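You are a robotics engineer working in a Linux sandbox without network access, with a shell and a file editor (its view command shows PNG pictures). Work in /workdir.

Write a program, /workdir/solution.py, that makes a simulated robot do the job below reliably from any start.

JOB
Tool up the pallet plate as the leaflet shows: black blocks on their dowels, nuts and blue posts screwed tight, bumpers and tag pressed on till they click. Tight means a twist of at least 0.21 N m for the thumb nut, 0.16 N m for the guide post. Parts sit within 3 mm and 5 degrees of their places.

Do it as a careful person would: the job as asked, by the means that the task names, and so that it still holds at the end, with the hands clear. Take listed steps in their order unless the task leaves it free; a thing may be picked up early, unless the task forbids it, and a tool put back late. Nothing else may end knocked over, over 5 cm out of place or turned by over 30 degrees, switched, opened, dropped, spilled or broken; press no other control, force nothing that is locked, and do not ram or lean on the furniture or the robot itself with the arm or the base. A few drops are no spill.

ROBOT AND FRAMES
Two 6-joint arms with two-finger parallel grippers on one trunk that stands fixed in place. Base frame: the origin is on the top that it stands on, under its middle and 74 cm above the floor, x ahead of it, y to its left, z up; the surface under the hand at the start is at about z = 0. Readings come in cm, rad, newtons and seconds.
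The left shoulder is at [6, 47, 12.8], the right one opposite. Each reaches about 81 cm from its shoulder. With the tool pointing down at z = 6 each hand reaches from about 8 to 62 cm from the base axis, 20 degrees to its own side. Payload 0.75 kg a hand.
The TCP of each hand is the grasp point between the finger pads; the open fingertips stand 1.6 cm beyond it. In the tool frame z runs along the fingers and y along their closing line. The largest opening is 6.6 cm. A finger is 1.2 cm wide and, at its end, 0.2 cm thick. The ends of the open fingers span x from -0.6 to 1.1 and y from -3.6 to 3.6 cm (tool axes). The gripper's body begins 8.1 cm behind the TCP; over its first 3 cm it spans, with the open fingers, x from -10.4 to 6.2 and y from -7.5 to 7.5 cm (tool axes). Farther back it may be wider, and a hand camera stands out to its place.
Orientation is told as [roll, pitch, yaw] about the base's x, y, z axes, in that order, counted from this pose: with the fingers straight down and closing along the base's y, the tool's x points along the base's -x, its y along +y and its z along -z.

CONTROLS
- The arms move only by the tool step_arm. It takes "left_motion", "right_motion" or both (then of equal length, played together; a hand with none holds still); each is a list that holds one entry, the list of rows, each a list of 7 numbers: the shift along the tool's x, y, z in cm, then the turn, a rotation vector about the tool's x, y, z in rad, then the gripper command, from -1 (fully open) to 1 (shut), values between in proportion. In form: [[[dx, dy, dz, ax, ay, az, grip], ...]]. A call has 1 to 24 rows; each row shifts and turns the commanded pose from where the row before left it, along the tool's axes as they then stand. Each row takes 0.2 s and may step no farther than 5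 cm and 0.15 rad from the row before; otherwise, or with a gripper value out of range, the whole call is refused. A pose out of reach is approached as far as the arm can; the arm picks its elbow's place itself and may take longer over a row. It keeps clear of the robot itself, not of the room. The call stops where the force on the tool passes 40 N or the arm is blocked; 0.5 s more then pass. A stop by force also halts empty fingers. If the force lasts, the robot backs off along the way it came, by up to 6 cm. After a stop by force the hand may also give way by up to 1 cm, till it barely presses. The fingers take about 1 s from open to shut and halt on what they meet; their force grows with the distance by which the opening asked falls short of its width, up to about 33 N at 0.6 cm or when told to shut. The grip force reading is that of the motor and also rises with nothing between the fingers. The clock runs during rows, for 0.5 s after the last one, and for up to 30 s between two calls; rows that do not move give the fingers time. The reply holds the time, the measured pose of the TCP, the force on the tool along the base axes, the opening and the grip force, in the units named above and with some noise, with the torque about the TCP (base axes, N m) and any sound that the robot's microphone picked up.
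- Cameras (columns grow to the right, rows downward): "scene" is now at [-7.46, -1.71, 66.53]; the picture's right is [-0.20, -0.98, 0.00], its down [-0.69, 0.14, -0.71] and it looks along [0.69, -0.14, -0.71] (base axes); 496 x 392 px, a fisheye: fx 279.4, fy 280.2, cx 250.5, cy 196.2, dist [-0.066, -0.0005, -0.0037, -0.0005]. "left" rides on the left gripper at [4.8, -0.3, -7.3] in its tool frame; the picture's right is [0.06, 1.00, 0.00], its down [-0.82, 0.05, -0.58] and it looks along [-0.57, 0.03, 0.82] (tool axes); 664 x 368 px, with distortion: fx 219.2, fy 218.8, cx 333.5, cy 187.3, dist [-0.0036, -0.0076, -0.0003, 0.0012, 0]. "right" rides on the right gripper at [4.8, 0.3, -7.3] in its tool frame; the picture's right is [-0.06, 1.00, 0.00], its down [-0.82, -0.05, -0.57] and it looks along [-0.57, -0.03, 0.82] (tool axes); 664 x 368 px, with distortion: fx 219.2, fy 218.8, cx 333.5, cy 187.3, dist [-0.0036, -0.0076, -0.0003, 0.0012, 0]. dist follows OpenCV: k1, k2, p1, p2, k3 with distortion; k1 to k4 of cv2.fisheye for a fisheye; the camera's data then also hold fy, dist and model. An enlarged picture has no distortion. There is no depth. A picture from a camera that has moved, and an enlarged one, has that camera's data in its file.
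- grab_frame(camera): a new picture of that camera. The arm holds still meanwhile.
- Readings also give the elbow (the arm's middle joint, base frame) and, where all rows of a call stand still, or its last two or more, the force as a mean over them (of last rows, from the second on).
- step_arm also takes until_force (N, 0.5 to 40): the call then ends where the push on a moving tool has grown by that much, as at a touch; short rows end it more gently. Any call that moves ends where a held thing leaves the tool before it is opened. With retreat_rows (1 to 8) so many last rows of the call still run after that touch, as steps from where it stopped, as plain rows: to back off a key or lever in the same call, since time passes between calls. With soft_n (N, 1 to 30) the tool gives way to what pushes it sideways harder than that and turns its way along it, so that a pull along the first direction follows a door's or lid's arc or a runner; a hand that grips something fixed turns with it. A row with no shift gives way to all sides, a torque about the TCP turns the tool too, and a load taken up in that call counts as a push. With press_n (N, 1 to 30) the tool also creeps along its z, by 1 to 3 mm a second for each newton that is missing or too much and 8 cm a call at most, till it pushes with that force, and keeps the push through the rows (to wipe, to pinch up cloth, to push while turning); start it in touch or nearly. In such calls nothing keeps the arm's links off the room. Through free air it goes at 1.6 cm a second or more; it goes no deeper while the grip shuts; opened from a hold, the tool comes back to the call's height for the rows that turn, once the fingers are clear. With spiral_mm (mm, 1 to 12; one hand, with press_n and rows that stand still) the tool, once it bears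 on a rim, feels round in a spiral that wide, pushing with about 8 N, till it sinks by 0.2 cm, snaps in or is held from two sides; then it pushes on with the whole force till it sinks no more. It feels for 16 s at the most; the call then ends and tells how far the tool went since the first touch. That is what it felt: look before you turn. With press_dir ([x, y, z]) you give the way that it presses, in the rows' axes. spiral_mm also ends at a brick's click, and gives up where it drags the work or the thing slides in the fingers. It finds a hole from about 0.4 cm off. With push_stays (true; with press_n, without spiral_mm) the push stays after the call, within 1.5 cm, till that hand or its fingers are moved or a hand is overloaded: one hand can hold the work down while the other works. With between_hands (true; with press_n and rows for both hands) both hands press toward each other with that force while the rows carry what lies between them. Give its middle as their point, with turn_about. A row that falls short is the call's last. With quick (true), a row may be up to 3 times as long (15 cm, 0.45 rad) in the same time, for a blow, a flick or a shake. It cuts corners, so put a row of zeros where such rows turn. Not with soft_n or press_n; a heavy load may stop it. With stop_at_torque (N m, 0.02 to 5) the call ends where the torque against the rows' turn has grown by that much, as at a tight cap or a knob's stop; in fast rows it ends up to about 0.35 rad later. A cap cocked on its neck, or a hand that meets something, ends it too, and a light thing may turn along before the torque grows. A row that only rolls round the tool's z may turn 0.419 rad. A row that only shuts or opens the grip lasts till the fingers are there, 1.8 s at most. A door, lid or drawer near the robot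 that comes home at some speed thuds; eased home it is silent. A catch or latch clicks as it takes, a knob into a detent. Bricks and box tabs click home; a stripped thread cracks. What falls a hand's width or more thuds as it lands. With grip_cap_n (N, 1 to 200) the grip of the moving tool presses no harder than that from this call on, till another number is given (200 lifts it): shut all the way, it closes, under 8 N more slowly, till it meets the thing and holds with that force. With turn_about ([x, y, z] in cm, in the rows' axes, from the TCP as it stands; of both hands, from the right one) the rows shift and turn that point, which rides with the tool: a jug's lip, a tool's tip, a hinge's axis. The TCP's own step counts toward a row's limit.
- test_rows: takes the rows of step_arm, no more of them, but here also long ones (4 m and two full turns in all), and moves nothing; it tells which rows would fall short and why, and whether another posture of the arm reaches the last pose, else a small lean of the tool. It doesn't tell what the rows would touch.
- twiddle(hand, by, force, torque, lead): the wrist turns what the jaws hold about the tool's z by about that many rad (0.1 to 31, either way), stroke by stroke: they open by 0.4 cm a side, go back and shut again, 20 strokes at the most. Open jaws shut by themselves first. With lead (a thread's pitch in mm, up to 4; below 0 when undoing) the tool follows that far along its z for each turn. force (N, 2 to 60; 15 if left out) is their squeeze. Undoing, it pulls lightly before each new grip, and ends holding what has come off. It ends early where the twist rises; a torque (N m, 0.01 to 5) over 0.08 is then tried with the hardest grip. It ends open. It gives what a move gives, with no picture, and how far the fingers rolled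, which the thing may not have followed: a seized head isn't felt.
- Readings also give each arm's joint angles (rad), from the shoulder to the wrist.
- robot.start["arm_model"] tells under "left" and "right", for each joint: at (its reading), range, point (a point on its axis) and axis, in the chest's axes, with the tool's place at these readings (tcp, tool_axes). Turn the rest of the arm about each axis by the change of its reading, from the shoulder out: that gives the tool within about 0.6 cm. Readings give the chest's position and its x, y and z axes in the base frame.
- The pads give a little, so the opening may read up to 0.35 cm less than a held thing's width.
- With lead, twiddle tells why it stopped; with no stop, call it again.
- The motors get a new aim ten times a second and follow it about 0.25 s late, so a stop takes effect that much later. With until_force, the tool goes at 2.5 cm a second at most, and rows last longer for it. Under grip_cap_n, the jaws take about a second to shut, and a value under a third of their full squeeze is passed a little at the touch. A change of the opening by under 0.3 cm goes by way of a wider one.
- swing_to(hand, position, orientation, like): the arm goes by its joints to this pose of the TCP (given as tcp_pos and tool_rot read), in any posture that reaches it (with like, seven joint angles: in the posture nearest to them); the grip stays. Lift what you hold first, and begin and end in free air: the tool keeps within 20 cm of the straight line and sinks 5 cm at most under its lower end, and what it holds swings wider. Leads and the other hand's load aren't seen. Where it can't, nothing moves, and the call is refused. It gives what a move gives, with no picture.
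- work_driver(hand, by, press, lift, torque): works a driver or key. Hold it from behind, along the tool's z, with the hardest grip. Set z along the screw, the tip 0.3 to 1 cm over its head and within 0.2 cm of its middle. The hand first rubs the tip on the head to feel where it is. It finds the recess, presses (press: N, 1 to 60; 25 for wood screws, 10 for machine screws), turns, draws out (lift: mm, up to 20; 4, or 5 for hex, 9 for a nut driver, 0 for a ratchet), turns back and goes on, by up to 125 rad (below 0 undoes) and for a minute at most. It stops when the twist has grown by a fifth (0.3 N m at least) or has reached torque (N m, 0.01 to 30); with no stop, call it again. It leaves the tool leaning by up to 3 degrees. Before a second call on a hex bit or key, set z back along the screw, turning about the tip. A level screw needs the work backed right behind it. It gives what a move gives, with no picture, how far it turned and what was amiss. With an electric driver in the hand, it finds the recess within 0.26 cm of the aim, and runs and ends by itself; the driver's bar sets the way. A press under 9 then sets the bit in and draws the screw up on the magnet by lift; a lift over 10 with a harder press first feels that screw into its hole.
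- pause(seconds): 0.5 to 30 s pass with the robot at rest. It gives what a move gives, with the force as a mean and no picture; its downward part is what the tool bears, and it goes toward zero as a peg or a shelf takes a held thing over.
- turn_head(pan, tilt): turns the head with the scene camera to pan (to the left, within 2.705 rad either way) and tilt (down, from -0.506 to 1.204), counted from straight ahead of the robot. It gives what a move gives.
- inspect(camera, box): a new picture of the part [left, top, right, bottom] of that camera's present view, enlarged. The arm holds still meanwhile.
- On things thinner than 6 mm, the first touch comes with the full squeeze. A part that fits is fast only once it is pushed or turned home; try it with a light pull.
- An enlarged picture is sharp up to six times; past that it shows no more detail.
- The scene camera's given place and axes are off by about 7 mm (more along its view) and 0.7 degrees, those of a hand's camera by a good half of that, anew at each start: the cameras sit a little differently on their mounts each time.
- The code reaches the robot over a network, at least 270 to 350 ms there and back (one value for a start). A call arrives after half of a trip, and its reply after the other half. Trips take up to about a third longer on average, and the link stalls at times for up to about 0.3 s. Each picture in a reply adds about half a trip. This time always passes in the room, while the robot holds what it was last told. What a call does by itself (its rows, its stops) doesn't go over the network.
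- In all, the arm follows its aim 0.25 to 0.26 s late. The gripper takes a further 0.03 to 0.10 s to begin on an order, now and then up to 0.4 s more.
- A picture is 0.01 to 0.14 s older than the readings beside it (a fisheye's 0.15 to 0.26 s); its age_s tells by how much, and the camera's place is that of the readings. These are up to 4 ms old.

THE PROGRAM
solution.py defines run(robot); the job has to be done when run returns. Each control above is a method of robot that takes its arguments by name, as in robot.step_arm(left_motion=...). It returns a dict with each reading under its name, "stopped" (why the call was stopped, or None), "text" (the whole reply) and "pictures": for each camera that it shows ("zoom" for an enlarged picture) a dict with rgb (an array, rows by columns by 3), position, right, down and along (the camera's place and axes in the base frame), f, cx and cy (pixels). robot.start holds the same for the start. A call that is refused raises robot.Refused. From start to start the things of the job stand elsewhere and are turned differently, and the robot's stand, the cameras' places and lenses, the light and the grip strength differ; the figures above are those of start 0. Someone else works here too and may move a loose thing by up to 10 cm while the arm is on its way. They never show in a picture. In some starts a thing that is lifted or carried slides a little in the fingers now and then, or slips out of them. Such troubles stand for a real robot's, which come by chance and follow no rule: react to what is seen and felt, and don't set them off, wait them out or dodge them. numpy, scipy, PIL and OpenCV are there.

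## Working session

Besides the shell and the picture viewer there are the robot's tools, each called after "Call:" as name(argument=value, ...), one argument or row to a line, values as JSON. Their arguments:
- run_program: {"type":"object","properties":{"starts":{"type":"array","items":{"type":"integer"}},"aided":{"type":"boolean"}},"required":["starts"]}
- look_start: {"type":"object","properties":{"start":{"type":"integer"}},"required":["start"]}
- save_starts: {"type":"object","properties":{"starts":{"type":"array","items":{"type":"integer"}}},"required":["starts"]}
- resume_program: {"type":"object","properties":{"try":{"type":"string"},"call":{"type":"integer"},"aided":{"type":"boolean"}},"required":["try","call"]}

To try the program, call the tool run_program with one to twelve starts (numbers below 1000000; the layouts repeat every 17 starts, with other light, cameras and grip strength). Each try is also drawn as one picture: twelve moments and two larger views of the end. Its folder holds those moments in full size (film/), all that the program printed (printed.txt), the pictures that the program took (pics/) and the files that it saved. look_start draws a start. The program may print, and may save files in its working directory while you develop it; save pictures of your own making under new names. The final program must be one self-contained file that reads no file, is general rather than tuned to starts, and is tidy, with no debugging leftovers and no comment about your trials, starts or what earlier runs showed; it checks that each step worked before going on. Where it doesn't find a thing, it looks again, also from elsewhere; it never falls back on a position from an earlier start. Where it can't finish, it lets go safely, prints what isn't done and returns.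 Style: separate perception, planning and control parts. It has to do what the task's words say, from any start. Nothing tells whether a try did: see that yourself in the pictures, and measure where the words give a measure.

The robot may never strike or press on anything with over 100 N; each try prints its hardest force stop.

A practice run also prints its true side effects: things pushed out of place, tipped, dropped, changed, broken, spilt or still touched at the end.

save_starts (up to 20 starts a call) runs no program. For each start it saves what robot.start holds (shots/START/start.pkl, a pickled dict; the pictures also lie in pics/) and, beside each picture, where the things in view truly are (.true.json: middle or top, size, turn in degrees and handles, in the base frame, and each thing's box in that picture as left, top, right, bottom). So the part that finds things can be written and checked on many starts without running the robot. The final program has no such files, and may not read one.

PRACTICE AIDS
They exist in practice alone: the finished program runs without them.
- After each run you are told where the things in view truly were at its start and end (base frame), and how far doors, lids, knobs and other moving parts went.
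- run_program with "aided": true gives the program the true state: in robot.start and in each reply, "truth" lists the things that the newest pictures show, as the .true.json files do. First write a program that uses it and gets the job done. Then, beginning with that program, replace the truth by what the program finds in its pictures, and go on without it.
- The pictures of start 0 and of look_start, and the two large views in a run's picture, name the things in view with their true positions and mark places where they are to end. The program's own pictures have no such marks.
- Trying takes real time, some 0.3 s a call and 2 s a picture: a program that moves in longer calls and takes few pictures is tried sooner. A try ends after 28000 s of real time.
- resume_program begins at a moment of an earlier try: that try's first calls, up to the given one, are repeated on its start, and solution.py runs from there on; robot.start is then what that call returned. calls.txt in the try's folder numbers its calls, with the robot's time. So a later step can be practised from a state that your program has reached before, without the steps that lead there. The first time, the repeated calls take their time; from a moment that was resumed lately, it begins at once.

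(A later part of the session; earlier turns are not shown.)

Call:
run_program(
  starts=[17,18,19,20,21,22,23,24,25],
  aided=true,
)

```text
start 17: the program ran to its end; ended at 82 s after 60 calls; force stops 0; side effects: none; picture: runs/017_start17/film.png
truly, at the start (base frame, cm): long nest bar middle [11.1, -3.2, 1.1], turned -165.0 degrees; locating pin middle [11.9, 34.6, 2.2], turned 131.0 degrees; low stop block middle [19.8, -51.9, 1.8], turned 21.0 degrees; short nest bar middle [24.2, 27.8, 1.1], turned -94.0 degrees; locating pin middle [50.7, 19.7, 2.2], turned -44.0 degrees; low stop block middle [29.0, -49.3, 1.8], turned -167.0 degrees; tall rest block middle [14.8, -19.4, 4.8], turned 83.0 degrees; thumb nut middle [13.6, 21.6, 0.8], turned 3.0 degrees; thumb nut middle [32.7, 37.8, 0.8], turned 32.0 degrees; guide post middle [37.5, -30.4, 7.7], turned -90.0 degrees; guide post middle [37.5, -37.6, 7.7], turned -90.0 degrees; corner bumper middle [26.0, -36.5, 1.0], turned 146.0 degrees; corner bumper middle [20.8, -28.0, 1.0], turned -56.0 degrees; corner bumper middle [29.4, -27.1, 1.0], turned -55.0 degrees; data tag middle [41.1, 36.3, 0.6], turned 96.0 degrees; leaflet middle [52.8, -5.3, 13.3], turned -97.0 degrees
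truly, at the end (base frame, cm): long nest bar middle [11.1, -3.2, 1.1], turned -165.0 degrees; low stop block middle [19.8, -51.9, 1.8], turned 21.0 degrees; short nest bar middle [24.2, 27.8, 1.1], turned -94.0 degrees; locating pin middle [50.7, 19.7, 2.2], turned -44.0 degrees; low stop block middle [29.0, -49.3, 1.8], turned -167.0 degrees; tall rest block middle [14.8, -19.4, 4.8], turned 83.0 degrees; thumb nut middle [13.6, 21.6, 0.8], turned 3.0 degrees; thumb nut middle [32.7, 37.8, 0.8], turned 32.0 degrees; guide post middle [37.5, -30.4, 7.7], turned -90.0 degrees; guide post middle [37.5, -37.6, 7.7], turned -90.0 degrees; corner bumper middle [26.0, -36.5, 1.0], turned 146.0 degrees; corner bumper middle [20.8, -28.0, 1.0], turned -56.0 degrees; corner bumper middle [29.4, -27.1, 1.0], turned -55.0 degrees; corner bumper middle [52.7, -32.0, 1.0], turned 134.0 degrees; data tag middle [41.1, 36.3, 0.6], turned 96.0 degrees; stock box middle [66.0, 42.6, 9.0], turned -87.0 degrees

start 18: the program ran to its end; ended at 86 s after 61 calls; force stops 0; side effects: none; picture: runs/017_start18/film.png
truly, at the start (base frame, cm): long nest bar middle [19.2, 24.6, 1.1], turned -65.0 degrees; locating pin middle [36.1, 23.2, 2.2], turned -65.0 degrees; low stop block middle [11.9, -18.5, 1.8], turned -125.0 degrees; short nest bar middle [29.4, 37.5, 1.1], turned 148.0 degrees; low stop block middle [29.3, -33.2, 1.8], turned 109.0 degrees; tall rest block middle [20.0, -40.9, 4.8], turned -156.0 degrees; thumb nut middle [11.6, 7.5, 0.8], turned 0.0 degrees; thumb nut middle [51.6, 39.1, 0.8], turned 62.0 degrees; guide post middle [37.5, -25.4, 7.7], turned -90.0 degrees; guide post middle [37.5, -32.6, 7.7], turned -90.0 degrees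; corner bumper middle [17.3, -27.5, 1.0], turned -74.0 degrees; corner bumper middle [43.9, -21.0, 1.0], turned 145.0 degrees; corner bumper middle [7.4, -25.5, 1.0], turned -155.0 degrees; corner bumper middle [46.0, -36.6, 1.0], turned 24.0 degrees; data tag middle [19.2, 38.0, 0.6], turned -39.0 degrees; leaflet middle [58.6, 1.4, 13.3], turned -93.0 degrees
truly, at the end (base frame, cm): long nest bar middle [19.2, 24.6, 1.1], turned -65.0 degrees; locating pin middle [36.1, 23.2, 2.2], turned -65.0 degrees; low stop block middle [11.9, -18.5, 1.8], turned -125.0 degrees; short nest bar middle [29.4, 37.5, 1.1], turned 148.0 degrees; locating pin middle [16.0, 5.8, 2.2], turned 138.0 degrees; low stop block middle [29.3, -33.2, 1.8], turned 109.0 degrees; tall rest block middle [20.0, -40.9, 4.8], turned -156.0 degrees; thumb nut middle [11.6, 7.5, 0.8], turned 0.0 degrees; thumb nut middle [51.6, 39.1, 0.8], turned 62.0 degrees; guide post middle [37.5, -25.4, 7.7], turned -90.0 degrees; guide post middle [37.5, -32.6, 7.7], turned -90.0 degrees; corner bumper middle [17.3, -27.5, 1.0], turned -74.0 degrees; corner bumper middle [43.9, -21.0, 1.0], turned 145.0 degrees; corner bumper middle [7.4, -25.5, 1.0], turned -155.0 degrees; corner bumper middle [46.0, -36.6, 1.0], turned 24.0 degrees; data tag middle [19.2, 38.0, 0.6], turned -39.0 degrees

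start 19: the program ran to its end; ended at 88 s after 62 calls; force stops 0; side effects: none; picture: runs/017_start19/film.png
truly, at the start (base frame, cm): long nest bar middle [21.4, 35.7, 1.1], turned -124.0 degrees; locating pin middle [36.8, 40.8, 2.2], turned 89.0 degrees; low stop block middle [39.0, -44.0, 1.8], turned -88.0 degrees; short nest bar middle [48.0, 41.5, 1.1], turned 81.0 degrees; low stop block middle [13.7, -33.7, 1.8], turned 161.0 degrees; tall rest block middle [12.8, -23.6, 4.8], turned -17.0 degrees; thumb nut middle [36.4, 49.2, 0.8], turned 60.0 degrees; thumb nut middle [40.0, 17.9, 0.8], turned -180.0 degrees; guide post middle [32.5, -20.4, 7.7], turned -90.0 degrees; guide post middle [32.5, -27.6, 7.7], turned -90.0 degrees; corner bumper middle [22.4, -22.3, 1.0], turned 114.0 degrees; corner bumper middle [39.7, -28.3, 1.0], turned 175.0 degrees; corner bumper middle [28.5, -46.4, 1.0], turned -63.0 degrees; corner bumper middle [39.1, -2.1, 1.0], turned -74.0 degrees; data tag middle [23.5, 46.3, 0.6], turned 19.0 degrees; leaflet middle [54.3, 14.1, 13.3], turned -93.0 degrees
truly, at the end (base frame, cm): long nest bar middle [21.4, 35.7, 1.1], turned -124.0 degrees; locating pin middle [36.8, 40.8, 2.2], turned 89.0 degrees; low stop block middle [39.0, -44.0, 1.8], turned -88.0 degrees; short nest bar middle [48.0, 41.5, 1.1], turned 81.0 degrees; low stop block middle [13.7, -33.7, 1.8], turned 161.0 degrees; tall rest block middle [12.8, -23.6, 4.8], turned -17.0 degrees; thumb nut middle [36.4, 49.2, 0.8], turned 60.0 degrees; thumb nut middle [40.0, 17.9, 0.8], turned -180.0 degrees; guide post middle [32.5, -20.4, 7.7], turned -90.0 degrees; guide post middle [32.5, -27.6, 7.7], turned -90.0 degrees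; corner bumper middle [22.4, -22.3, 1.0], turned 114.0 degrees; corner bumper middle [39.7, -28.3, 1.0], turned 175.0 degrees; corner bumper middle [28.5, -46.4, 1.0], turned -63.0 degrees; corner bumper middle [39.1, -2.1, 1.0], turned -74.0 degrees; data tag middle [23.5, 46.3, 0.6], turned 19.0 degrees; stock box middle [61.0, 52.6, 9.0], turned -87.0 degrees

start 20: the program ran to its end; ended at 86 s after 60 calls; force stops 0; side effects: none; picture: runs/017_start20/film.png
truly, at the start (base frame, cm): long nest bar middle [22.5, 34.7, 1.1], turned -38.0 degrees; low stop block middle [37.1, -45.0, 1.8], turned -91.0 degrees; short nest bar middle [23.3, 55.1, 1.1], turned 77.0 degrees; locating pin middle [32.3, 33.6, 2.2], turned 93.0 degrees; low stop block middle [30.8, -22.8, 1.8], turned 54.0 degrees; tall rest block middle [14.5, -15.0, 4.8], turned 63.0 degrees; thumb nut middle [50.4, 26.7, 0.8], turned -136.0 degrees; thumb nut middle [7.4, 28.4, 0.8], turned 105.0 degrees; guide post middle [37.5, -20.4, 7.7], turned -90.0 degrees; guide post middle [37.5, -27.6, 7.7], turned -90.0 degrees; corner bumper middle [10.7, 2.9, 1.0], turned -133.0 degrees; corner bumper middle [10.8, -30.4, 1.0], turned -123.0 degrees; corner bumper middle [25.1, -25.7, 1.0], turned 132.0 degrees; corner bumper middle [18.9, -42.2, 1.0], turned -147.0 degrees; data tag middle [52.9, 40.2, 0.6], turned 159.0 degrees
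truly, at the end (base frame, cm): long nest bar middle [22.5, 34.7, 1.1], turned -38.0 degrees; locating pin middle [8.5, 8.5, 2.2], turned 155.0 degrees; low stop block middle [37.1, -45.0, 1.8], turned -91.0 degrees; short nest bar middle [23.3, 55.1, 1.1], turned 77.0 degrees; locating pin middle [32.3, 33.6, 2.2], turned 93.0 degrees; low stop block middle [30.8, -22.8, 1.8], turned 54.0 degrees; tall rest block middle [14.5, -15.0, 4.8], turned 63.0 degrees; thumb nut middle [50.4, 26.7, 0.8], turned -136.0 degrees; thumb nut middle [7.4, 28.4, 0.8], turned 105.0 degrees; guide post middle [37.5, -20.4, 7.7], turned -90.0 degrees; guide post middle [37.5, -27.6, 7.7], turned -90.0 degrees; corner bumper middle [10.7, 2.9, 1.0], turned -133.0 degrees; corner bumper middle [10.8, -30.4, 1.0], turned -123.0 degrees; corner bumper middle [25.1, -25.7, 1.0], turned 132.0 degrees; corner bumper middle [18.9, -42.2, 1.0], turned -147.0 degrees; data tag middle [52.9, 40.2, 0.6], turned 159.0 degrees

start 21: the program ran to its end; ended at 86 s after 60 calls; force stops 0; side effects: none; picture: runs/017_start21/film.png
truly, at the start (base frame, cm): long nest bar middle [22.1, 35.2, 1.1], turned 0.0 degrees; low stop block middle [9.7, -1.4, 1.8], turned -167.0 degrees; short nest bar middle [23.4, 51.2, 1.1], turned -121.0 degrees; locating pin middle [47.6, 35.7, 2.2], turned -56.0 degrees; low stop block middle [17.0, -21.6, 1.8], turned 55.0 degrees; tall rest block middle [26.3, -38.9, 4.8], turned 92.0 degrees; thumb nut middle [43.2, 25.5, 0.8], turned -156.0 degrees; thumb nut middle [33.0, 54.6, 0.8], turned 135.0 degrees; guide post middle [37.5, -20.4, 7.7], turned -90.0 degrees; guide post middle [37.5, -27.6, 7.7], turned -90.0 degrees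; corner bumper middle [44.2, -32.9, 1.0], turned 93.0 degrees; corner bumper middle [20.0, -31.9, 1.0], turned -138.0 degrees; corner bumper middle [24.7, -26.2, 1.0], turned 126.0 degrees; corner bumper middle [11.9, -36.5, 1.0], turned -12.0 degrees; data tag middle [42.1, 50.7, 0.6], turned 29.0 degrees; leaflet middle [56.5, -3.4, 13.3], turned -84.0 degrees
truly, at the end (base frame, cm): long nest bar middle [22.1, 35.2, 1.1], turned 0.0 degrees; low stop block middle [9.7, -1.4, 1.8], turned -167.0 degrees; short nest bar middle [23.4, 51.2, 1.1], turned -121.0 degrees; locating pin middle [47.6, 35.7, 2.2], turned -56.0 degrees; low stop block middle [17.0, -21.6, 1.8], turned 55.0 degrees; tall rest block middle [26.3, -38.9, 4.8], turned 92.0 degrees; thumb nut middle [43.2, 25.5, 0.8], turned -156.0 degrees; thumb nut middle [33.0, 54.6, 0.8], turned 135.0 degrees; guide post middle [37.5, -20.4, 7.7], turned -90.0 degrees; guide post middle [37.5, -27.6, 7.7], turned -90.0 degrees; corner bumper middle [44.2, -32.9, 1.0], turned 93.0 degrees; corner bumper middle [20.0, -31.9, 1.0], turned -138.0 degrees; corner bumper middle [24.7, -26.2, 1.0], turned 126.0 degrees; corner bumper middle [11.9, -36.5, 1.0], turned -12.0 degrees; data tag middle [42.1, 50.7, 0.6], turned 29.0 degrees; stock box middle [66.0, 52.6, 9.0], turned -87.0 degrees

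start 22: the program ran to its end; ended at 87 s after 60 calls; force stops 0; side effects: none; picture: runs/017_start22/film.png
truly, at the start (base frame, cm): long nest bar middle [6.5, 14.7, 1.1], turned 94.0 degrees; locating pin middle [43.4, 17.9, 2.2], turned 127.0 degrees; low stop block middle [10.1, -11.9, 1.8], turned -147.0 degrees; short nest bar middle [16.5, 34.7, 1.1], turned -137.0 degrees; locating pin middle [24.8, 29.9, 2.2], turned -108.0 degrees; low stop block middle [42.3, -9.2, 1.8], turned -10.0 degrees; tall rest block middle [51.8, -34.8, 4.8], turned -71.0 degrees; thumb nut middle [26.4, 48.1, 0.8], turned 75.0 degrees; thumb nut middle [49.4, 44.3, 0.8], turned -61.0 degrees; guide post middle [37.5, -20.4, 7.7], turned -90.0 degrees; guide post middle [37.5, -27.6, 7.7], turned -90.0 degrees; corner bumper middle [21.0, -36.4, 1.0], turned 66.0 degrees; corner bumper middle [25.9, -42.4, 1.0], turned 37.0 degrees; corner bumper middle [37.4, -34.5, 1.0], turned -169.0 degrees; corner bumper middle [43.7, -49.3, 1.0], turned 66.0 degrees; data tag middle [47.6, 30.1, 0.6], turned 5.0 degrees
truly, at the end (base frame, cm): long nest bar middle [6.5, 14.7, 1.1], turned 94.0 degrees; locating pin middle [43.4, 17.9, 2.2], turned 127.0 degrees; low stop block middle [10.1, -11.9, 1.8], turned -147.0 degrees; short nest bar middle [16.5, 34.7, 1.1], turned -137.0 degrees; locating pin middle [24.8, 29.9, 2.2], turned -108.0 degrees; low stop block middle [42.3, -9.2, 1.8], turned -10.0 degrees; tall rest block middle [51.8, -34.8, 4.8], turned -71.0 degrees; thumb nut middle [26.4, 48.1, 0.8], turned 75.0 degrees; thumb nut middle [49.4, 44.3, 0.8], turned -61.0 degrees; guide post middle [37.5, -20.4, 7.7], turned -90.0 degrees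; guide post middle [37.5, -27.6, 7.7], turned -90.0 degrees; corner bumper middle [21.0, -36.4, 1.0], turned 66.0 degrees; corner bumper middle [25.9, -42.4, 1.0], turned 37.0 degrees; corner bumper middle [37.4, -34.5, 1.0], turned -169.0 degrees; corner bumper middle [43.7, -49.3, 1.0], turned 66.0 degrees; data tag middle [47.6, 30.1, 0.6], turned 5.0 degrees

start 23: the program ran to its end; ended at 85 s after 60 calls; force stops 0; side effects: none; picture: runs/017_start23/film.png
truly, at the start (base frame, cm): long nest bar middle [22.8, 50.3, 1.1], turned 32.0 degrees; low stop block middle [27.5, -21.0, 1.8], turned -9.0 degrees; short nest bar middle [11.9, 29.7, 1.1], turned -156.0 degrees; locating pin middle [44.6, 47.0, 2.2], turned 83.0 degrees; low stop block middle [20.0, -18.5, 1.8], turned -105.0 degrees; tall rest block middle [47.4, -25.2, 4.8], turned 109.0 degrees; thumb nut middle [60.7, 30.3, 0.8], turned -142.0 degrees; thumb nut middle [39.0, 54.2, 0.8], turned -15.0 degrees; guide post middle [37.5, -20.4, 7.7], turned -90.0 degrees; guide post middle [37.5, -27.6, 7.7], turned -90.0 degrees; corner bumper middle [28.0, -29.1, 1.0], turned 176.0 degrees; corner bumper middle [41.7, -34.7, 1.0], turned 171.0 degrees; corner bumper middle [43.6, -10.2, 1.0], turned -112.0 degrees; corner bumper middle [21.5, -25.9, 1.0], turned 148.0 degrees; data tag middle [33.1, 30.8, 0.6], turned 119.0 degrees; leaflet middle [59.9, 3.9, 13.3], turned -86.0 degrees
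truly, at the end (base frame, cm): long nest bar middle [22.8, 50.3, 1.1], turned 32.0 degrees; low stop block middle [27.5, -21.0, 1.8], turned -9.0 degrees; short nest bar middle [11.9, 29.7, 1.1], turned -156.0 degrees; locating pin middle [44.6, 47.0, 2.2], turned 83.0 degrees; low stop block middle [20.0, -18.5, 1.8], turned -105.0 degrees; tall rest block middle [47.4, -25.2, 4.8], turned 109.0 degrees; thumb nut middle [60.7, 30.3, 0.8], turned -142.0 degrees; thumb nut middle [39.0, 54.2, 0.8], turned -15.0 degrees; guide post middle [37.5, -20.4, 7.7], turned -90.0 degrees; guide post middle [37.5, -27.6, 7.7], turned -90.0 degrees; corner bumper middle [28.0, -29.1, 1.0], turned 176.0 degrees; corner bumper middle [41.7, -34.7, 1.0], turned 171.0 degrees; corner bumper middle [43.6, -10.2, 1.0], turned -112.0 degrees; corner bumper middle [21.5, -25.9, 1.0], turned 148.0 degrees; data tag middle [33.1, 30.8, 0.6], turned 119.0 degrees; stock box middle [66.0, 52.6, 9.0], turned -87.0 degrees

start 24: the program ran to its end; ended at 86 s after 60 calls; force stops 0; side effects: none; picture: runs/017_start24/film.png
truly, at the start (base frame, cm): long nest bar middle [36.4, 18.6, 1.1], turned -104.0 degrees; locating pin middle [49.4, 27.2, 2.2], turned -25.0 degrees; low stop block middle [33.7, -45.2, 1.8], turned -172.0 degrees; short nest bar middle [27.6, 31.9, 1.1], turned 170.0 degrees; locating pin middle [7.3, 14.8, 2.2], turned -61.0 degrees; low stop block middle [51.3, -30.8, 1.8], turned -149.0 degrees; tall rest block middle [4.5, -31.3, 4.8], turned -153.0 degrees; thumb nut middle [18.0, 21.9, 0.8], turned 48.0 degrees; thumb nut middle [39.3, 36.4, 0.8], turned 104.0 degrees; guide post middle [37.5, -30.4, 7.7], turned -90.0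 degrees; guide post middle [37.5, -37.6, 7.7], turned -90.0 degrees; corner bumper middle [30.9, -57.4, 1.0], turned 86.0 degrees; corner bumper middle [20.3, -35.7, 1.0], turned -43.0 degrees; corner bumper middle [50.9, -23.4, 1.0], turned -74.0 degrees; data tag middle [16.1, 37.9, 0.6], turned 95.0 degrees; leaflet middle [57.0, 1.2, 13.3], turned -94.0 degrees
truly, at the end (base frame, cm): long nest bar middle [36.4, 18.6, 1.1], turned -104.0 degrees; locating pin middle [49.4, 27.2, 2.2], turned -25.0 degrees; low stop block middle [33.7, -45.2, 1.8], turned -172.0 degrees; short nest bar middle [27.6, 31.9, 1.1], turned 170.0 degrees; low stop block middle [51.3, -30.8, 1.8], turned -149.0 degrees; tall rest block middle [4.5, -31.3, 4.8], turned -153.0 degrees; thumb nut middle [18.0, 21.9, 0.8], turned 48.0 degrees; thumb nut middle [39.3, 36.4, 0.8], turned 104.0 degrees; guide post middle [37.5, -30.4, 7.7], turned -90.0 degrees; guide post middle [37.5, -37.6, 7.7], turned -90.0 degrees; corner bumper middle [45.3, -43.1, 1.0], turned 161.0 degrees; corner bumper middle [30.9, -57.4, 1.0], turned 86.0 degrees; corner bumper middle [20.3, -35.7, 1.0], turned -43.0 degrees; corner bumper middle [50.9, -23.4, 1.0], turned -74.0 degrees; data tag middle [16.1, 37.9, 0.6], turned 95.0 degrees; stock box middle [66.0, 42.6, 9.0], turned -87.0 degrees

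start 25: the program ran to its end; ended at 86 s after 60 calls; force stops 0; side effects: none; picture: runs/017_start25/film.png
truly, at the start (base frame, cm): long nest bar middle [4.8, 15.0, 1.1], turned -72.0 degrees; locating pin middle [47.1, 10.8, 2.2], turned -6.0 degrees; low stop block middle [37.2, -44.5, 1.8], turned 48.0 degrees; short nest bar middle [43.6, 33.0, 1.1], turned 10.0 degrees; locating pin middle [21.6, 25.8, 2.2], turned -12.0 degrees; low stop block middle [39.9, -33.7, 1.8], turned 44.0 degrees; tall rest block middle [39.1, -23.2, 4.8], turned 95.0 degrees; thumb nut middle [3.5, -9.8, 0.8], turned 29.0 degrees; thumb nut middle [10.9, 35.6, 0.8], turned 23.0 degrees; guide post middle [32.5, -30.4, 7.7], turned -90.0 degrees; guide post middle [32.5, -37.6, 7.7], turned -90.0 degrees; corner bumper middle [20.6, -27.5, 1.0], turned 83.0 degrees; corner bumper middle [39.1, -14.7, 1.0], turned -48.0 degrees; corner bumper middle [30.6, -51.1, 1.0], turned 43.0 degrees; corner bumper middle [5.8, -30.3, 1.0], turned 115.0 degrees; data tag middle [9.9, 25.1, 0.6], turned -132.0 degrees
truly, at the end (base frame, cm): long nest bar middle [4.8, 15.0, 1.1], turned -72.0 degrees; locating pin middle [47.1, 10.8, 2.2], turned -6.0 degrees; low stop block middle [37.2, -44.5, 1.8], turned 48.0 degrees; short nest bar middle [43.6, 33.0, 1.1], turned 10.0 degrees; locating pin middle [21.6, 25.8, 2.2], turned -12.0 degrees; low stop block middle [39.9, -33.7, 1.8], turned 44.0 degrees; tall rest block middle [39.1, -23.2, 4.8], turned 95.0 degrees; thumb nut middle [3.5, -9.8, 0.8], turned 29.0 degrees; thumb nut middle [10.9, 35.6, 0.8], turned 23.0 degrees; guide post middle [32.5, -30.4, 7.7], turned -90.0 degrees; guide post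 middle [32.5, -37.6, 7.7], turned -90.0 degrees; corner bumper middle [20.6, -27.5, 1.0], turned 83.0 degrees; corner bumper middle [39.1, -14.7, 1.0], turned -48.0 degrees; corner bumper middle [30.6, -51.1, 1.0], turned 43.0 degrees; corner bumper middle [5.8, -30.3, 1.0], turned 115.0 degrees; data tag middle [9.9, 25.1, 0.6], turned -132.0 degrees
```

Call:
run_program(
  starts=[26,27,28,29,30,31,32,33],
  aided=true,
)

```text
start 26: the program ran to its end; ended at 88 s after 60 calls; force stops 0; side effects: none; picture: runs/018_start26/film.png
truly, at the start (base frame, cm): long nest bar middle [40.3, 47.5, 1.1], turned -96.0 degrees; locating pin middle [43.3, 32.4, 2.2], turned 124.0 degrees; low stop block middle [47.2, -30.6, 1.8], turned -73.0 degrees; short nest bar middle [8.1, 30.1, 1.1], turned -73.0 degrees; locating pin middle [45.9, -3.4, 2.2], turned 77.0 degrees; low stop block middle [8.7, -33.9, 1.8], turned 16.0 degrees; tall rest block middle [12.4, -19.6, 4.8], turned -18.0 degrees; thumb nut middle [49.1, 38.6, 0.8], turned 42.0 degrees; thumb nut middle [24.2, 21.3, 0.8], turned 12.0 degrees; guide post middle [37.5, -30.4, 7.7], turned -90.0 degrees; guide post middle [37.5, -37.6, 7.7], turned -90.0 degrees; corner bumper middle [22.8, -34.3, 1.0], turned 142.0 degrees; corner bumper middle [27.8, -57.9, 1.0], turned -176.0 degrees; corner bumper middle [16.1, -38.1, 1.0], turned -42.0 degrees; corner bumper middle [17.9, -30.7, 1.0], turned 50.0 degrees; data tag middle [16.1, 37.9, 0.6], turned -122.0 degrees
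truly, at the end (base frame, cm): long nest bar middle [40.3, 47.5, 1.1], turned -96.0 degrees; locating pin middle [43.3, 32.4, 2.2], turned 124.0 degrees; low stop block middle [47.2, -30.6, 1.8], turned -73.0 degrees; short nest bar middle [8.1, 30.1, 1.1], turned -73.0 degrees; locating pin middle [45.9, -3.4, 2.2], turned 77.0 degrees; low stop block middle [8.7, -33.9, 1.8], turned 16.0 degrees; tall rest block middle [12.4, -19.6, 4.8], turned -18.0 degrees; thumb nut middle [49.1, 38.6, 0.8], turned 42.0 degrees; thumb nut middle [24.2, 21.3, 0.8], turned 12.0 degrees; guide post middle [37.5, -30.4, 7.7], turned -90.0 degrees; guide post middle [37.5, -37.6, 7.7], turned -90.0 degrees; corner bumper middle [22.8, -34.3, 1.0], turned 142.0 degrees; corner bumper middle [27.8, -57.9, 1.0], turned -176.0 degrees; corner bumper middle [16.1, -38.1, 1.0], turned -42.0 degrees; corner bumper middle [17.9, -30.7, 1.0], turned 50.0 degrees; data tag middle [16.1, 37.9, 0.6], turned -122.0 degrees

start 27: the program ran to its end; ended at 87 s after 60 calls; force stops 0; side effects: none; picture: runs/018_start27/film.png
truly, at the start (base frame, cm): long nest bar middle [27.8, 27.2, 1.1], turned -34.0 degrees; low stop block middle [6.2, -21.0, 1.8], turned 58.0 degrees; short nest bar middle [25.1, 42.0, 1.1], turned 89.0 degrees; low stop block middle [29.5, -36.0, 1.8], turned 48.0 degrees; tall rest block middle [43.1, -27.0, 4.8], turned -98.0 degrees; thumb nut middle [8.3, 2.0, 0.8], turned 156.0 degrees; thumb nut middle [44.1, 10.3, 0.8], turned 78.0 degrees; guide post middle [37.5, -30.4, 7.7], turned -90.0 degrees; guide post middle [37.5, -37.6, 7.7], turned -90.0 degrees; corner bumper middle [28.8, -27.7, 1.0], turned 9.0 degrees; corner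 bumper middle [22.3, -28.1, 1.0], turned -96.0 degrees; corner bumper middle [23.1, -54.3, 1.0], turned 63.0 degrees; corner bumper middle [22.8, -49.0, 1.0], turned 42.0 degrees; data tag middle [12.2, 27.2, 0.6], turned -24.0 degrees; leaflet middle [58.0, -6.0, 13.3], turned -91.0 degrees
truly, at the end (base frame, cm): long nest bar middle [27.8, 27.2, 1.1], turned -34.0 degrees; locating pin middle [54.4, 37.1, 2.2], turned 161.0 degrees; low stop block middle [6.2, -21.0, 1.8], turned 58.0 degrees; short nest bar middle [25.1, 42.0, 1.1], turned 89.0 degrees; locating pin middle [42.6, -3.8, 2.2], turned -24.0 degrees; low stop block middle [29.5, -36.0, 1.8], turned 48.0 degrees; tall rest block middle [43.1, -27.0, 4.8], turned -98.0 degrees; thumb nut middle [8.3, 2.0, 0.8], turned 156.0 degrees; thumb nut middle [44.1, 10.3, 0.8], turned 78.0 degrees; guide post middle [37.5, -30.4, 7.7], turned -90.0 degrees; guide post middle [37.5, -37.6, 7.7], turned -90.0 degrees; corner bumper middle [28.8, -27.7, 1.0], turned 9.0 degrees; corner bumper middle [22.3, -28.1, 1.0], turned -96.0 degrees; corner bumper middle [23.1, -54.3, 1.0], turned 63.0 degrees; corner bumper middle [22.8, -49.0, 1.0], turned 42.0 degrees; data tag middle [12.2, 27.2, 0.6], turned -24.0 degrees

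start 28: the program ran to its end; ended at 88 s after 60 calls; force stops 0; side effects: none; picture: runs/018_start28/film.png
truly, at the start (base frame, cm): long nest bar middle [6.2, 30.3, 1.1], turned 49.0 degrees; locating pin middle [21.6, 51.0, 2.2], turned -143.0 degrees; low stop block middle [14.4, -1.4, 1.8], turned -159.0 degrees; short nest bar middle [32.1, 53.4, 1.1], turned 55.0 degrees; locating pin middle [42.7, 5.2, 2.2], turned -123.0 degrees; low stop block middle [27.9, -47.8, 1.8], turned -140.0 degrees; tall rest block middle [55.8, -29.7, 4.8], turned 47.0 degrees; thumb nut middle [47.5, 34.6, 0.8], turned 142.0 degrees; thumb nut middle [21.0, 45.2, 0.8], turned -20.0 degrees; guide post middle [37.5, -20.4, 7.7], turned -90.0 degrees; guide post middle [37.5, -27.6, 7.7], turned -90.0 degrees; corner bumper middle [19.2, -19.6, 1.0], turned -142.0 degrees; corner bumper middle [43.4, -29.8, 1.0], turned 59.0 degrees; corner bumper middle [13.9, -36.7, 1.0], turned 88.0 degrees; corner bumper middle [15.1, -11.7, 1.0], turned -37.0 degrees; data tag middle [29.0, 40.0, 0.6], turned -81.0 degrees
truly, at the end (base frame, cm): long nest bar middle [6.2, 30.3, 1.1], turned 49.0 degrees; locating pin middle [21.6, 51.0, 2.2], turned -143.0 degrees; low stop block middle [14.4, -1.4, 1.8], turned -159.0 degrees; short nest bar middle [32.1, 53.4, 1.1], turned 55.0 degrees; locating pin middle [42.7, 5.2, 2.2], turned -123.0 degrees; low stop block middle [27.9, -47.8, 1.8], turned -140.0 degrees; tall rest block middle [55.8, -29.7, 4.8], turned 47.0 degrees; thumb nut middle [47.5, 34.6, 0.8], turned 142.0 degrees; thumb nut middle [21.0, 45.2, 0.8], turned -20.0 degrees; guide post middle [37.5, -20.4, 7.7], turned -90.0 degrees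; guide post middle [37.5, -27.6, 7.7], turned -90.0 degrees; corner bumper middle [19.2, -19.6, 1.0], turned -142.0 degrees; corner bumper middle [43.4, -29.8, 1.0], turned 59.0 degrees; corner bumper middle [13.9, -36.7, 1.0], turned 88.0 degrees; corner bumper middle [15.1, -11.7, 1.0], turned -37.0 degrees; data tag middle [29.0, 40.0, 0.6], turned -81.0 degrees

start 29: the program ran to its end; ended at 84 s after 60 calls; force stops 0; side effects: none; picture: runs/018_start29/film.png
truly, at the start (base frame, cm): long nest bar middle [54.4, 27.2, 1.1], turned -170.0 degrees; locating pin middle [43.2, 6.0, 2.2], turned 58.0 degrees; low stop block middle [22.3, -28.7, 1.8], turned -129.0 degrees; short nest bar middle [24.5, 34.5, 1.1], turned 8.0 degrees; locating pin middle [26.6, 20.2, 2.2], turned -38.0 degrees; low stop block middle [52.9, -41.6, 1.8], turned 163.0 degrees; tall rest block middle [6.7, -8.9, 4.8], turned 157.0 degrees; thumb nut middle [31.6, 19.1, 0.8], turned -162.0 degrees; thumb nut middle [36.9, 43.8, 0.8], turned -174.0 degrees; guide post middle [37.5, -30.4, 7.7], turned -90.0 degrees; guide post middle [37.5, -37.6, 7.7], turned -90.0 degrees; corner bumper middle [17.8, -43.4, 1.0], turned 87.0 degrees; corner bumper middle [20.3, -39.0, 1.0], turned 81.0 degrees; corner bumper middle [26.1, -43.1, 1.0], turned 177.0 degrees; corner bumper middle [43.4, -25.0, 1.0], turned -178.0 degrees; data tag middle [2.6, 10.8, 0.6], turned 66.0 degrees
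truly, at the end (base frame, cm): long nest bar middle [54.4, 27.2, 1.1], turned -170.0 degrees; locating pin middle [43.2, 6.0, 2.2], turned 58.0 degrees; low stop block middle [22.3, -28.7, 1.8], turned -129.0 degrees; short nest bar middle [24.5, 34.5, 1.1], turned 8.0 degrees; locating pin middle [26.6, 20.2, 2.2], turned -38.0 degrees; low stop block middle [52.9, -41.6, 1.8], turned 163.0 degrees; tall rest block middle [6.7, -8.9, 4.8], turned 157.0 degrees; thumb nut middle [31.6, 19.1, 0.8], turned -162.0 degrees; thumb nut middle [36.9, 43.8, 0.8], turned -174.0 degrees; guide post middle [37.5, -30.4, 7.7], turned -90.0 degrees; guide post middle [37.5, -37.6, 7.7], turned -90.0 degrees; corner bumper middle [17.8, -43.4, 1.0], turned 87.0 degrees; corner bumper middle [20.3, -39.0, 1.0], turned 81.0 degrees; corner bumper middle [26.1, -43.1, 1.0], turned 177.0 degrees; corner bumper middle [43.4, -25.0, 1.0], turned -178.0 degrees; data tag middle [2.6, 10.8, 0.6], turned 66.0 degrees

start 30: the program ran to its end; ended at 89 s after 60 calls; force stops 0; side effects: none; picture: runs/018_start30/film.png
truly, at the start (base frame, cm): long nest bar middle [23.4, 30.4, 1.1], turned -81.0 degrees; locating pin middle [18.7, 16.2, 2.2], turned 118.0 degrees; low stop block middle [6.2, 9.9, 1.8], turned 172.0 degrees; short nest bar middle [53.0, 40.2, 1.1], turned 17.0 degrees; locating pin middle [21.5, 46.9, 2.2], turned 155.0 degrees; low stop block middle [20.3, -28.1, 1.8], turned 114.0 degrees; tall rest block middle [38.5, -37.0, 4.8], turned -106.0 degrees; thumb nut middle [41.1, 46.2, 0.8], turned -27.0 degrees; thumb nut middle [41.0, 27.2, 0.8], turned 2.0 degrees; guide post middle [37.5, -20.4, 7.7], turned -90.0 degrees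; guide post middle [37.5, -27.6, 7.7], turned -90.0 degrees; corner bumper middle [4.3, -26.3, 1.0], turned -169.0 degrees; corner bumper middle [26.0, -26.0, 1.0], turned 108.0 degrees; corner bumper middle [13.0, -32.4, 1.0], turned 32.0 degrees; corner bumper middle [25.1, -20.3, 1.0], turned 13.0 degrees; data tag middle [22.6, 37.7, 0.6], turned 80.0 degrees
truly, at the end (base frame, cm): long nest bar middle [23.4, 30.4, 1.1], turned -81.0 degrees; locating pin middle [18.7, 16.2, 2.2], turned 118.0 degrees; low stop block middle [6.2, 9.9, 1.8], turned 172.0 degrees; short nest bar middle [53.0, 40.2, 1.1], turned 17.0 degrees; locating pin middle [21.5, 46.9, 2.2], turned 155.0 degrees; low stop block middle [20.3, -28.1, 1.8], turned 114.0 degrees; tall rest block middle [38.5, -37.0, 4.8], turned -106.0 degrees; thumb nut middle [41.1, 46.2, 0.8], turned -27.0 degrees; thumb nut middle [41.0, 27.2, 0.8], turned 2.0 degrees; guide post middle [37.5, -20.4, 7.7], turned -90.0 degrees; guide post middle [37.5, -27.6, 7.7], turned -90.0 degrees; corner bumper middle [4.3, -26.3, 1.0], turned -169.0 degrees; corner bumper middle [26.0, -26.0, 1.0], turned 108.0 degrees; corner bumper middle [13.0, -32.4, 1.0], turned 32.0 degrees; corner bumper middle [25.1, -20.3, 1.0], turned 13.0 degrees; data tag middle [22.6, 37.7, 0.6], turned 80.0 degrees

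start 31: the program ran to its end; ended at 87 s after 60 calls; force stops 0; side effects: none; picture: runs/018_start31/film.png
truly, at the start (base frame, cm): long nest bar middle [16.3, 22.5, 1.1], turned -161.0 degrees; locating pin middle [29.0, 20.4, 2.2], turned 150.0 degrees; low stop block middle [33.6, -44.4, 1.8], turned 127.0 degrees; short nest bar middle [9.5, 2.7, 1.1], turned 10.0 degrees; locating pin middle [32.4, 21.8, 2.2], turned -82.0 degrees; low stop block middle [45.1, -46.4, 1.8], turned -22.0 degrees; tall rest block middle [10.2, -14.4, 4.8], turned 105.0 degrees; thumb nut middle [19.0, 40.2, 0.8], turned 52.0 degrees; thumb nut middle [32.7, 40.4, 0.8], turned -98.0 degrees; guide post middle [37.5, -30.4, 7.7], turned -90.0 degrees; guide post middle [37.5, -37.6, 7.7], turned -90.0 degrees; corner bumper middle [53.2, -31.1, 1.0], turned -151.0 degrees; corner bumper middle [4.7, -21.9, 1.0], turned 93.0 degrees; corner bumper middle [20.0, -31.1, 1.0], turned -34.0 degrees; corner bumper middle [20.2, -47.6, 1.0], turned -161.0 degrees; data tag middle [30.6, 29.1, 0.6], turned -99.0 degrees
truly, at the end (base frame, cm): long nest bar middle [16.3, 22.5, 1.1], turned -161.0 degrees; locating pin middle [29.0, 20.4, 2.2], turned 150.0 degrees; low stop block middle [33.6, -44.4, 1.8], turned 127.0 degrees; short nest bar middle [9.5, 2.7, 1.1], turned 10.0 degrees; locating pin middle [32.4, 21.8, 2.2], turned -82.0 degrees; low stop block middle [45.1, -46.4, 1.8], turned -22.0 degrees; tall rest block middle [10.2, -14.4, 4.8], turned 105.0 degrees; thumb nut middle [19.0, 40.2, 0.8], turned 52.0 degrees; thumb nut middle [32.7, 40.4, 0.8], turned -98.0 degrees; guide post middle [37.5, -30.4, 7.7], turned -90.0 degrees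; guide post middle [37.5, -37.6, 7.7], turned -90.0 degrees; corner bumper middle [53.2, -31.1, 1.0], turned -151.0 degrees; corner bumper middle [4.7, -21.9, 1.0], turned 93.0 degrees; corner bumper middle [20.0, -31.1, 1.0], turned -34.0 degrees; corner bumper middle [20.2, -47.6, 1.0], turned -161.0 degrees; data tag middle [30.6, 29.1, 0.6], turned -99.0 degrees

start 32: the program ran to its end; ended at 87 s after 60 calls; force stops 0; side effects: none; picture: runs/018_start32/film.png
truly, at the start (base frame, cm): long nest bar middle [24.5, 46.7, 1.1], turned -21.0 degrees; locating pin middle [41.6, 40.9, 2.2], turned 89.0 degrees; low stop block middle [7.8, -13.7, 1.8], turned 43.0 degrees; short nest bar middle [12.4, 26.7, 1.1], turned 161.0 degrees; locating pin middle [31.6, 26.4, 2.2], turned 18.0 degrees; low stop block middle [59.4, -26.4, 1.8], turned 135.0 degrees; tall rest block middle [13.0, 0.5, 4.8], turned 102.0 degrees; thumb nut middle [23.2, 24.1, 0.8], turned 166.0 degrees; thumb nut middle [48.6, 38.2, 0.8], turned -91.0 degrees; guide post middle [37.5, -25.4, 7.7], turned -90.0 degrees; guide post middle [37.5, -32.6, 7.7], turned -90.0 degrees; corner bumper middle [24.2, -36.9, 1.0], turned -142.0 degrees; corner bumper middle [9.4, -23.2, 1.0], turned -151.0 degrees; corner bumper middle [19.4, -45.3, 1.0], turned 72.0 degrees; data tag middle [26.5, 35.1, 0.6], turned -31.0 degrees; leaflet middle [58.6, 3.2, 13.3], turned -93.0 degrees
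truly, at the end (base frame, cm): long nest bar middle [24.5, 46.7, 1.1], turned -21.0 degrees; locating pin middle [41.6, 40.9, 2.2], turned 89.0 degrees; low stop block middle [7.8, -13.7, 1.8], turned 43.0 degrees; short nest bar middle [12.4, 26.7, 1.1], turned 161.0 degrees; locating pin middle [31.6, 26.4, 2.2], turned 18.0 degrees; low stop block middle [59.4, -26.4, 1.8], turned 135.0 degrees; tall rest block middle [13.0, 0.5, 4.8], turned 102.0 degrees; thumb nut middle [23.2, 24.1, 0.8], turned 166.0 degrees; thumb nut middle [48.6, 38.2, 0.8], turned -91.0 degrees; guide post middle [37.5, -25.4, 7.7], turned -90.0 degrees; guide post middle [37.5, -32.6, 7.7], turned -90.0 degrees; corner bumper middle [24.2, -36.9, 1.0], turned -142.0 degrees; corner bumper middle [52.7, -22.6, 1.0], turned 29.0 degrees; corner bumper middle [9.4, -23.2, 1.0], turned -151.0 degrees; corner bumper middle [19.4, -45.3, 1.0], turned 72.0 degrees; data tag middle [26.5, 35.1, 0.6], turned -31.0 degrees

start 33: the program ran to its end; ended at 89 s after 60 calls; force stops 0; side effects: none; picture: runs/018_start33/film.png
truly, at the start (base frame, cm): long nest bar middle [43.0, 15.1, 1.1], turned 178.0 degrees; locating pin middle [15.4, 15.0, 2.2], turned 48.0 degrees; low stop block middle [20.6, -46.2, 1.8], turned -63.0 degrees; short nest bar middle [14.5, 30.4, 1.1], turned 49.0 degrees; locating pin middle [33.4, 58.8, 2.2], turned 103.0 degrees; low stop block middle [15.4, -9.6, 1.8], turned -174.0 degrees; tall rest block middle [49.3, -28.3, 4.8], turned 5.0 degrees; thumb nut middle [32.5, 29.8, 0.8], turned -123.0 degrees; thumb nut middle [28.4, 55.0, 0.8], turned 114.0 degrees; guide post middle [37.5, -20.4, 7.7], turned -90.0 degrees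; guide post middle [37.5, -27.6, 7.7], turned -90.0 degrees; corner bumper middle [0.4, -10.1, 1.0], turned -78.0 degrees; corner bumper middle [48.2, -36.5, 1.0], turned -146.0 degrees; corner bumper middle [23.8, -21.2, 1.0], turned -38.0 degrees; corner bumper middle [31.8, -23.2, 1.0], turned 8.0 degrees; data tag middle [31.0, 44.6, 0.6], turned 179.0 degrees
truly, at the end (base frame, cm): long nest bar middle [43.0, 15.1, 1.1], turned 178.0 degrees; locating pin middle [15.4, 15.0, 2.2], turned 48.0 degrees; low stop block middle [20.6, -46.2, 1.8], turned -63.0 degrees; short nest bar middle [14.5, 30.4, 1.1], turned 49.0 degrees; locating pin middle [33.4, 58.8, 2.2], turned 103.0 degrees; low stop block middle [15.4, -9.6, 1.8], turned -174.0 degrees; tall rest block middle [49.3, -28.3, 4.8], turned 5.0 degrees; thumb nut middle [32.5, 29.8, 0.8], turned -123.0 degrees; thumb nut middle [28.4, 55.0, 0.8], turned 114.0 degrees; guide post middle [37.5, -20.4, 7.7], turned -90.0 degrees; guide post middle [37.5, -27.6, 7.7], turned -90.0 degrees; corner bumper middle [0.4, -10.1, 1.0], turned -78.0 degrees; corner bumper middle [48.2, -36.5, 1.0], turned -146.0 degrees; corner bumper middle [23.8, -21.2, 1.0], turned -38.0 degrees; corner bumper middle [31.8, -23.2, 1.0], turned 8.0 degrees; data tag middle [31.0, 44.6, 0.6], turned 179.0 degrees
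```

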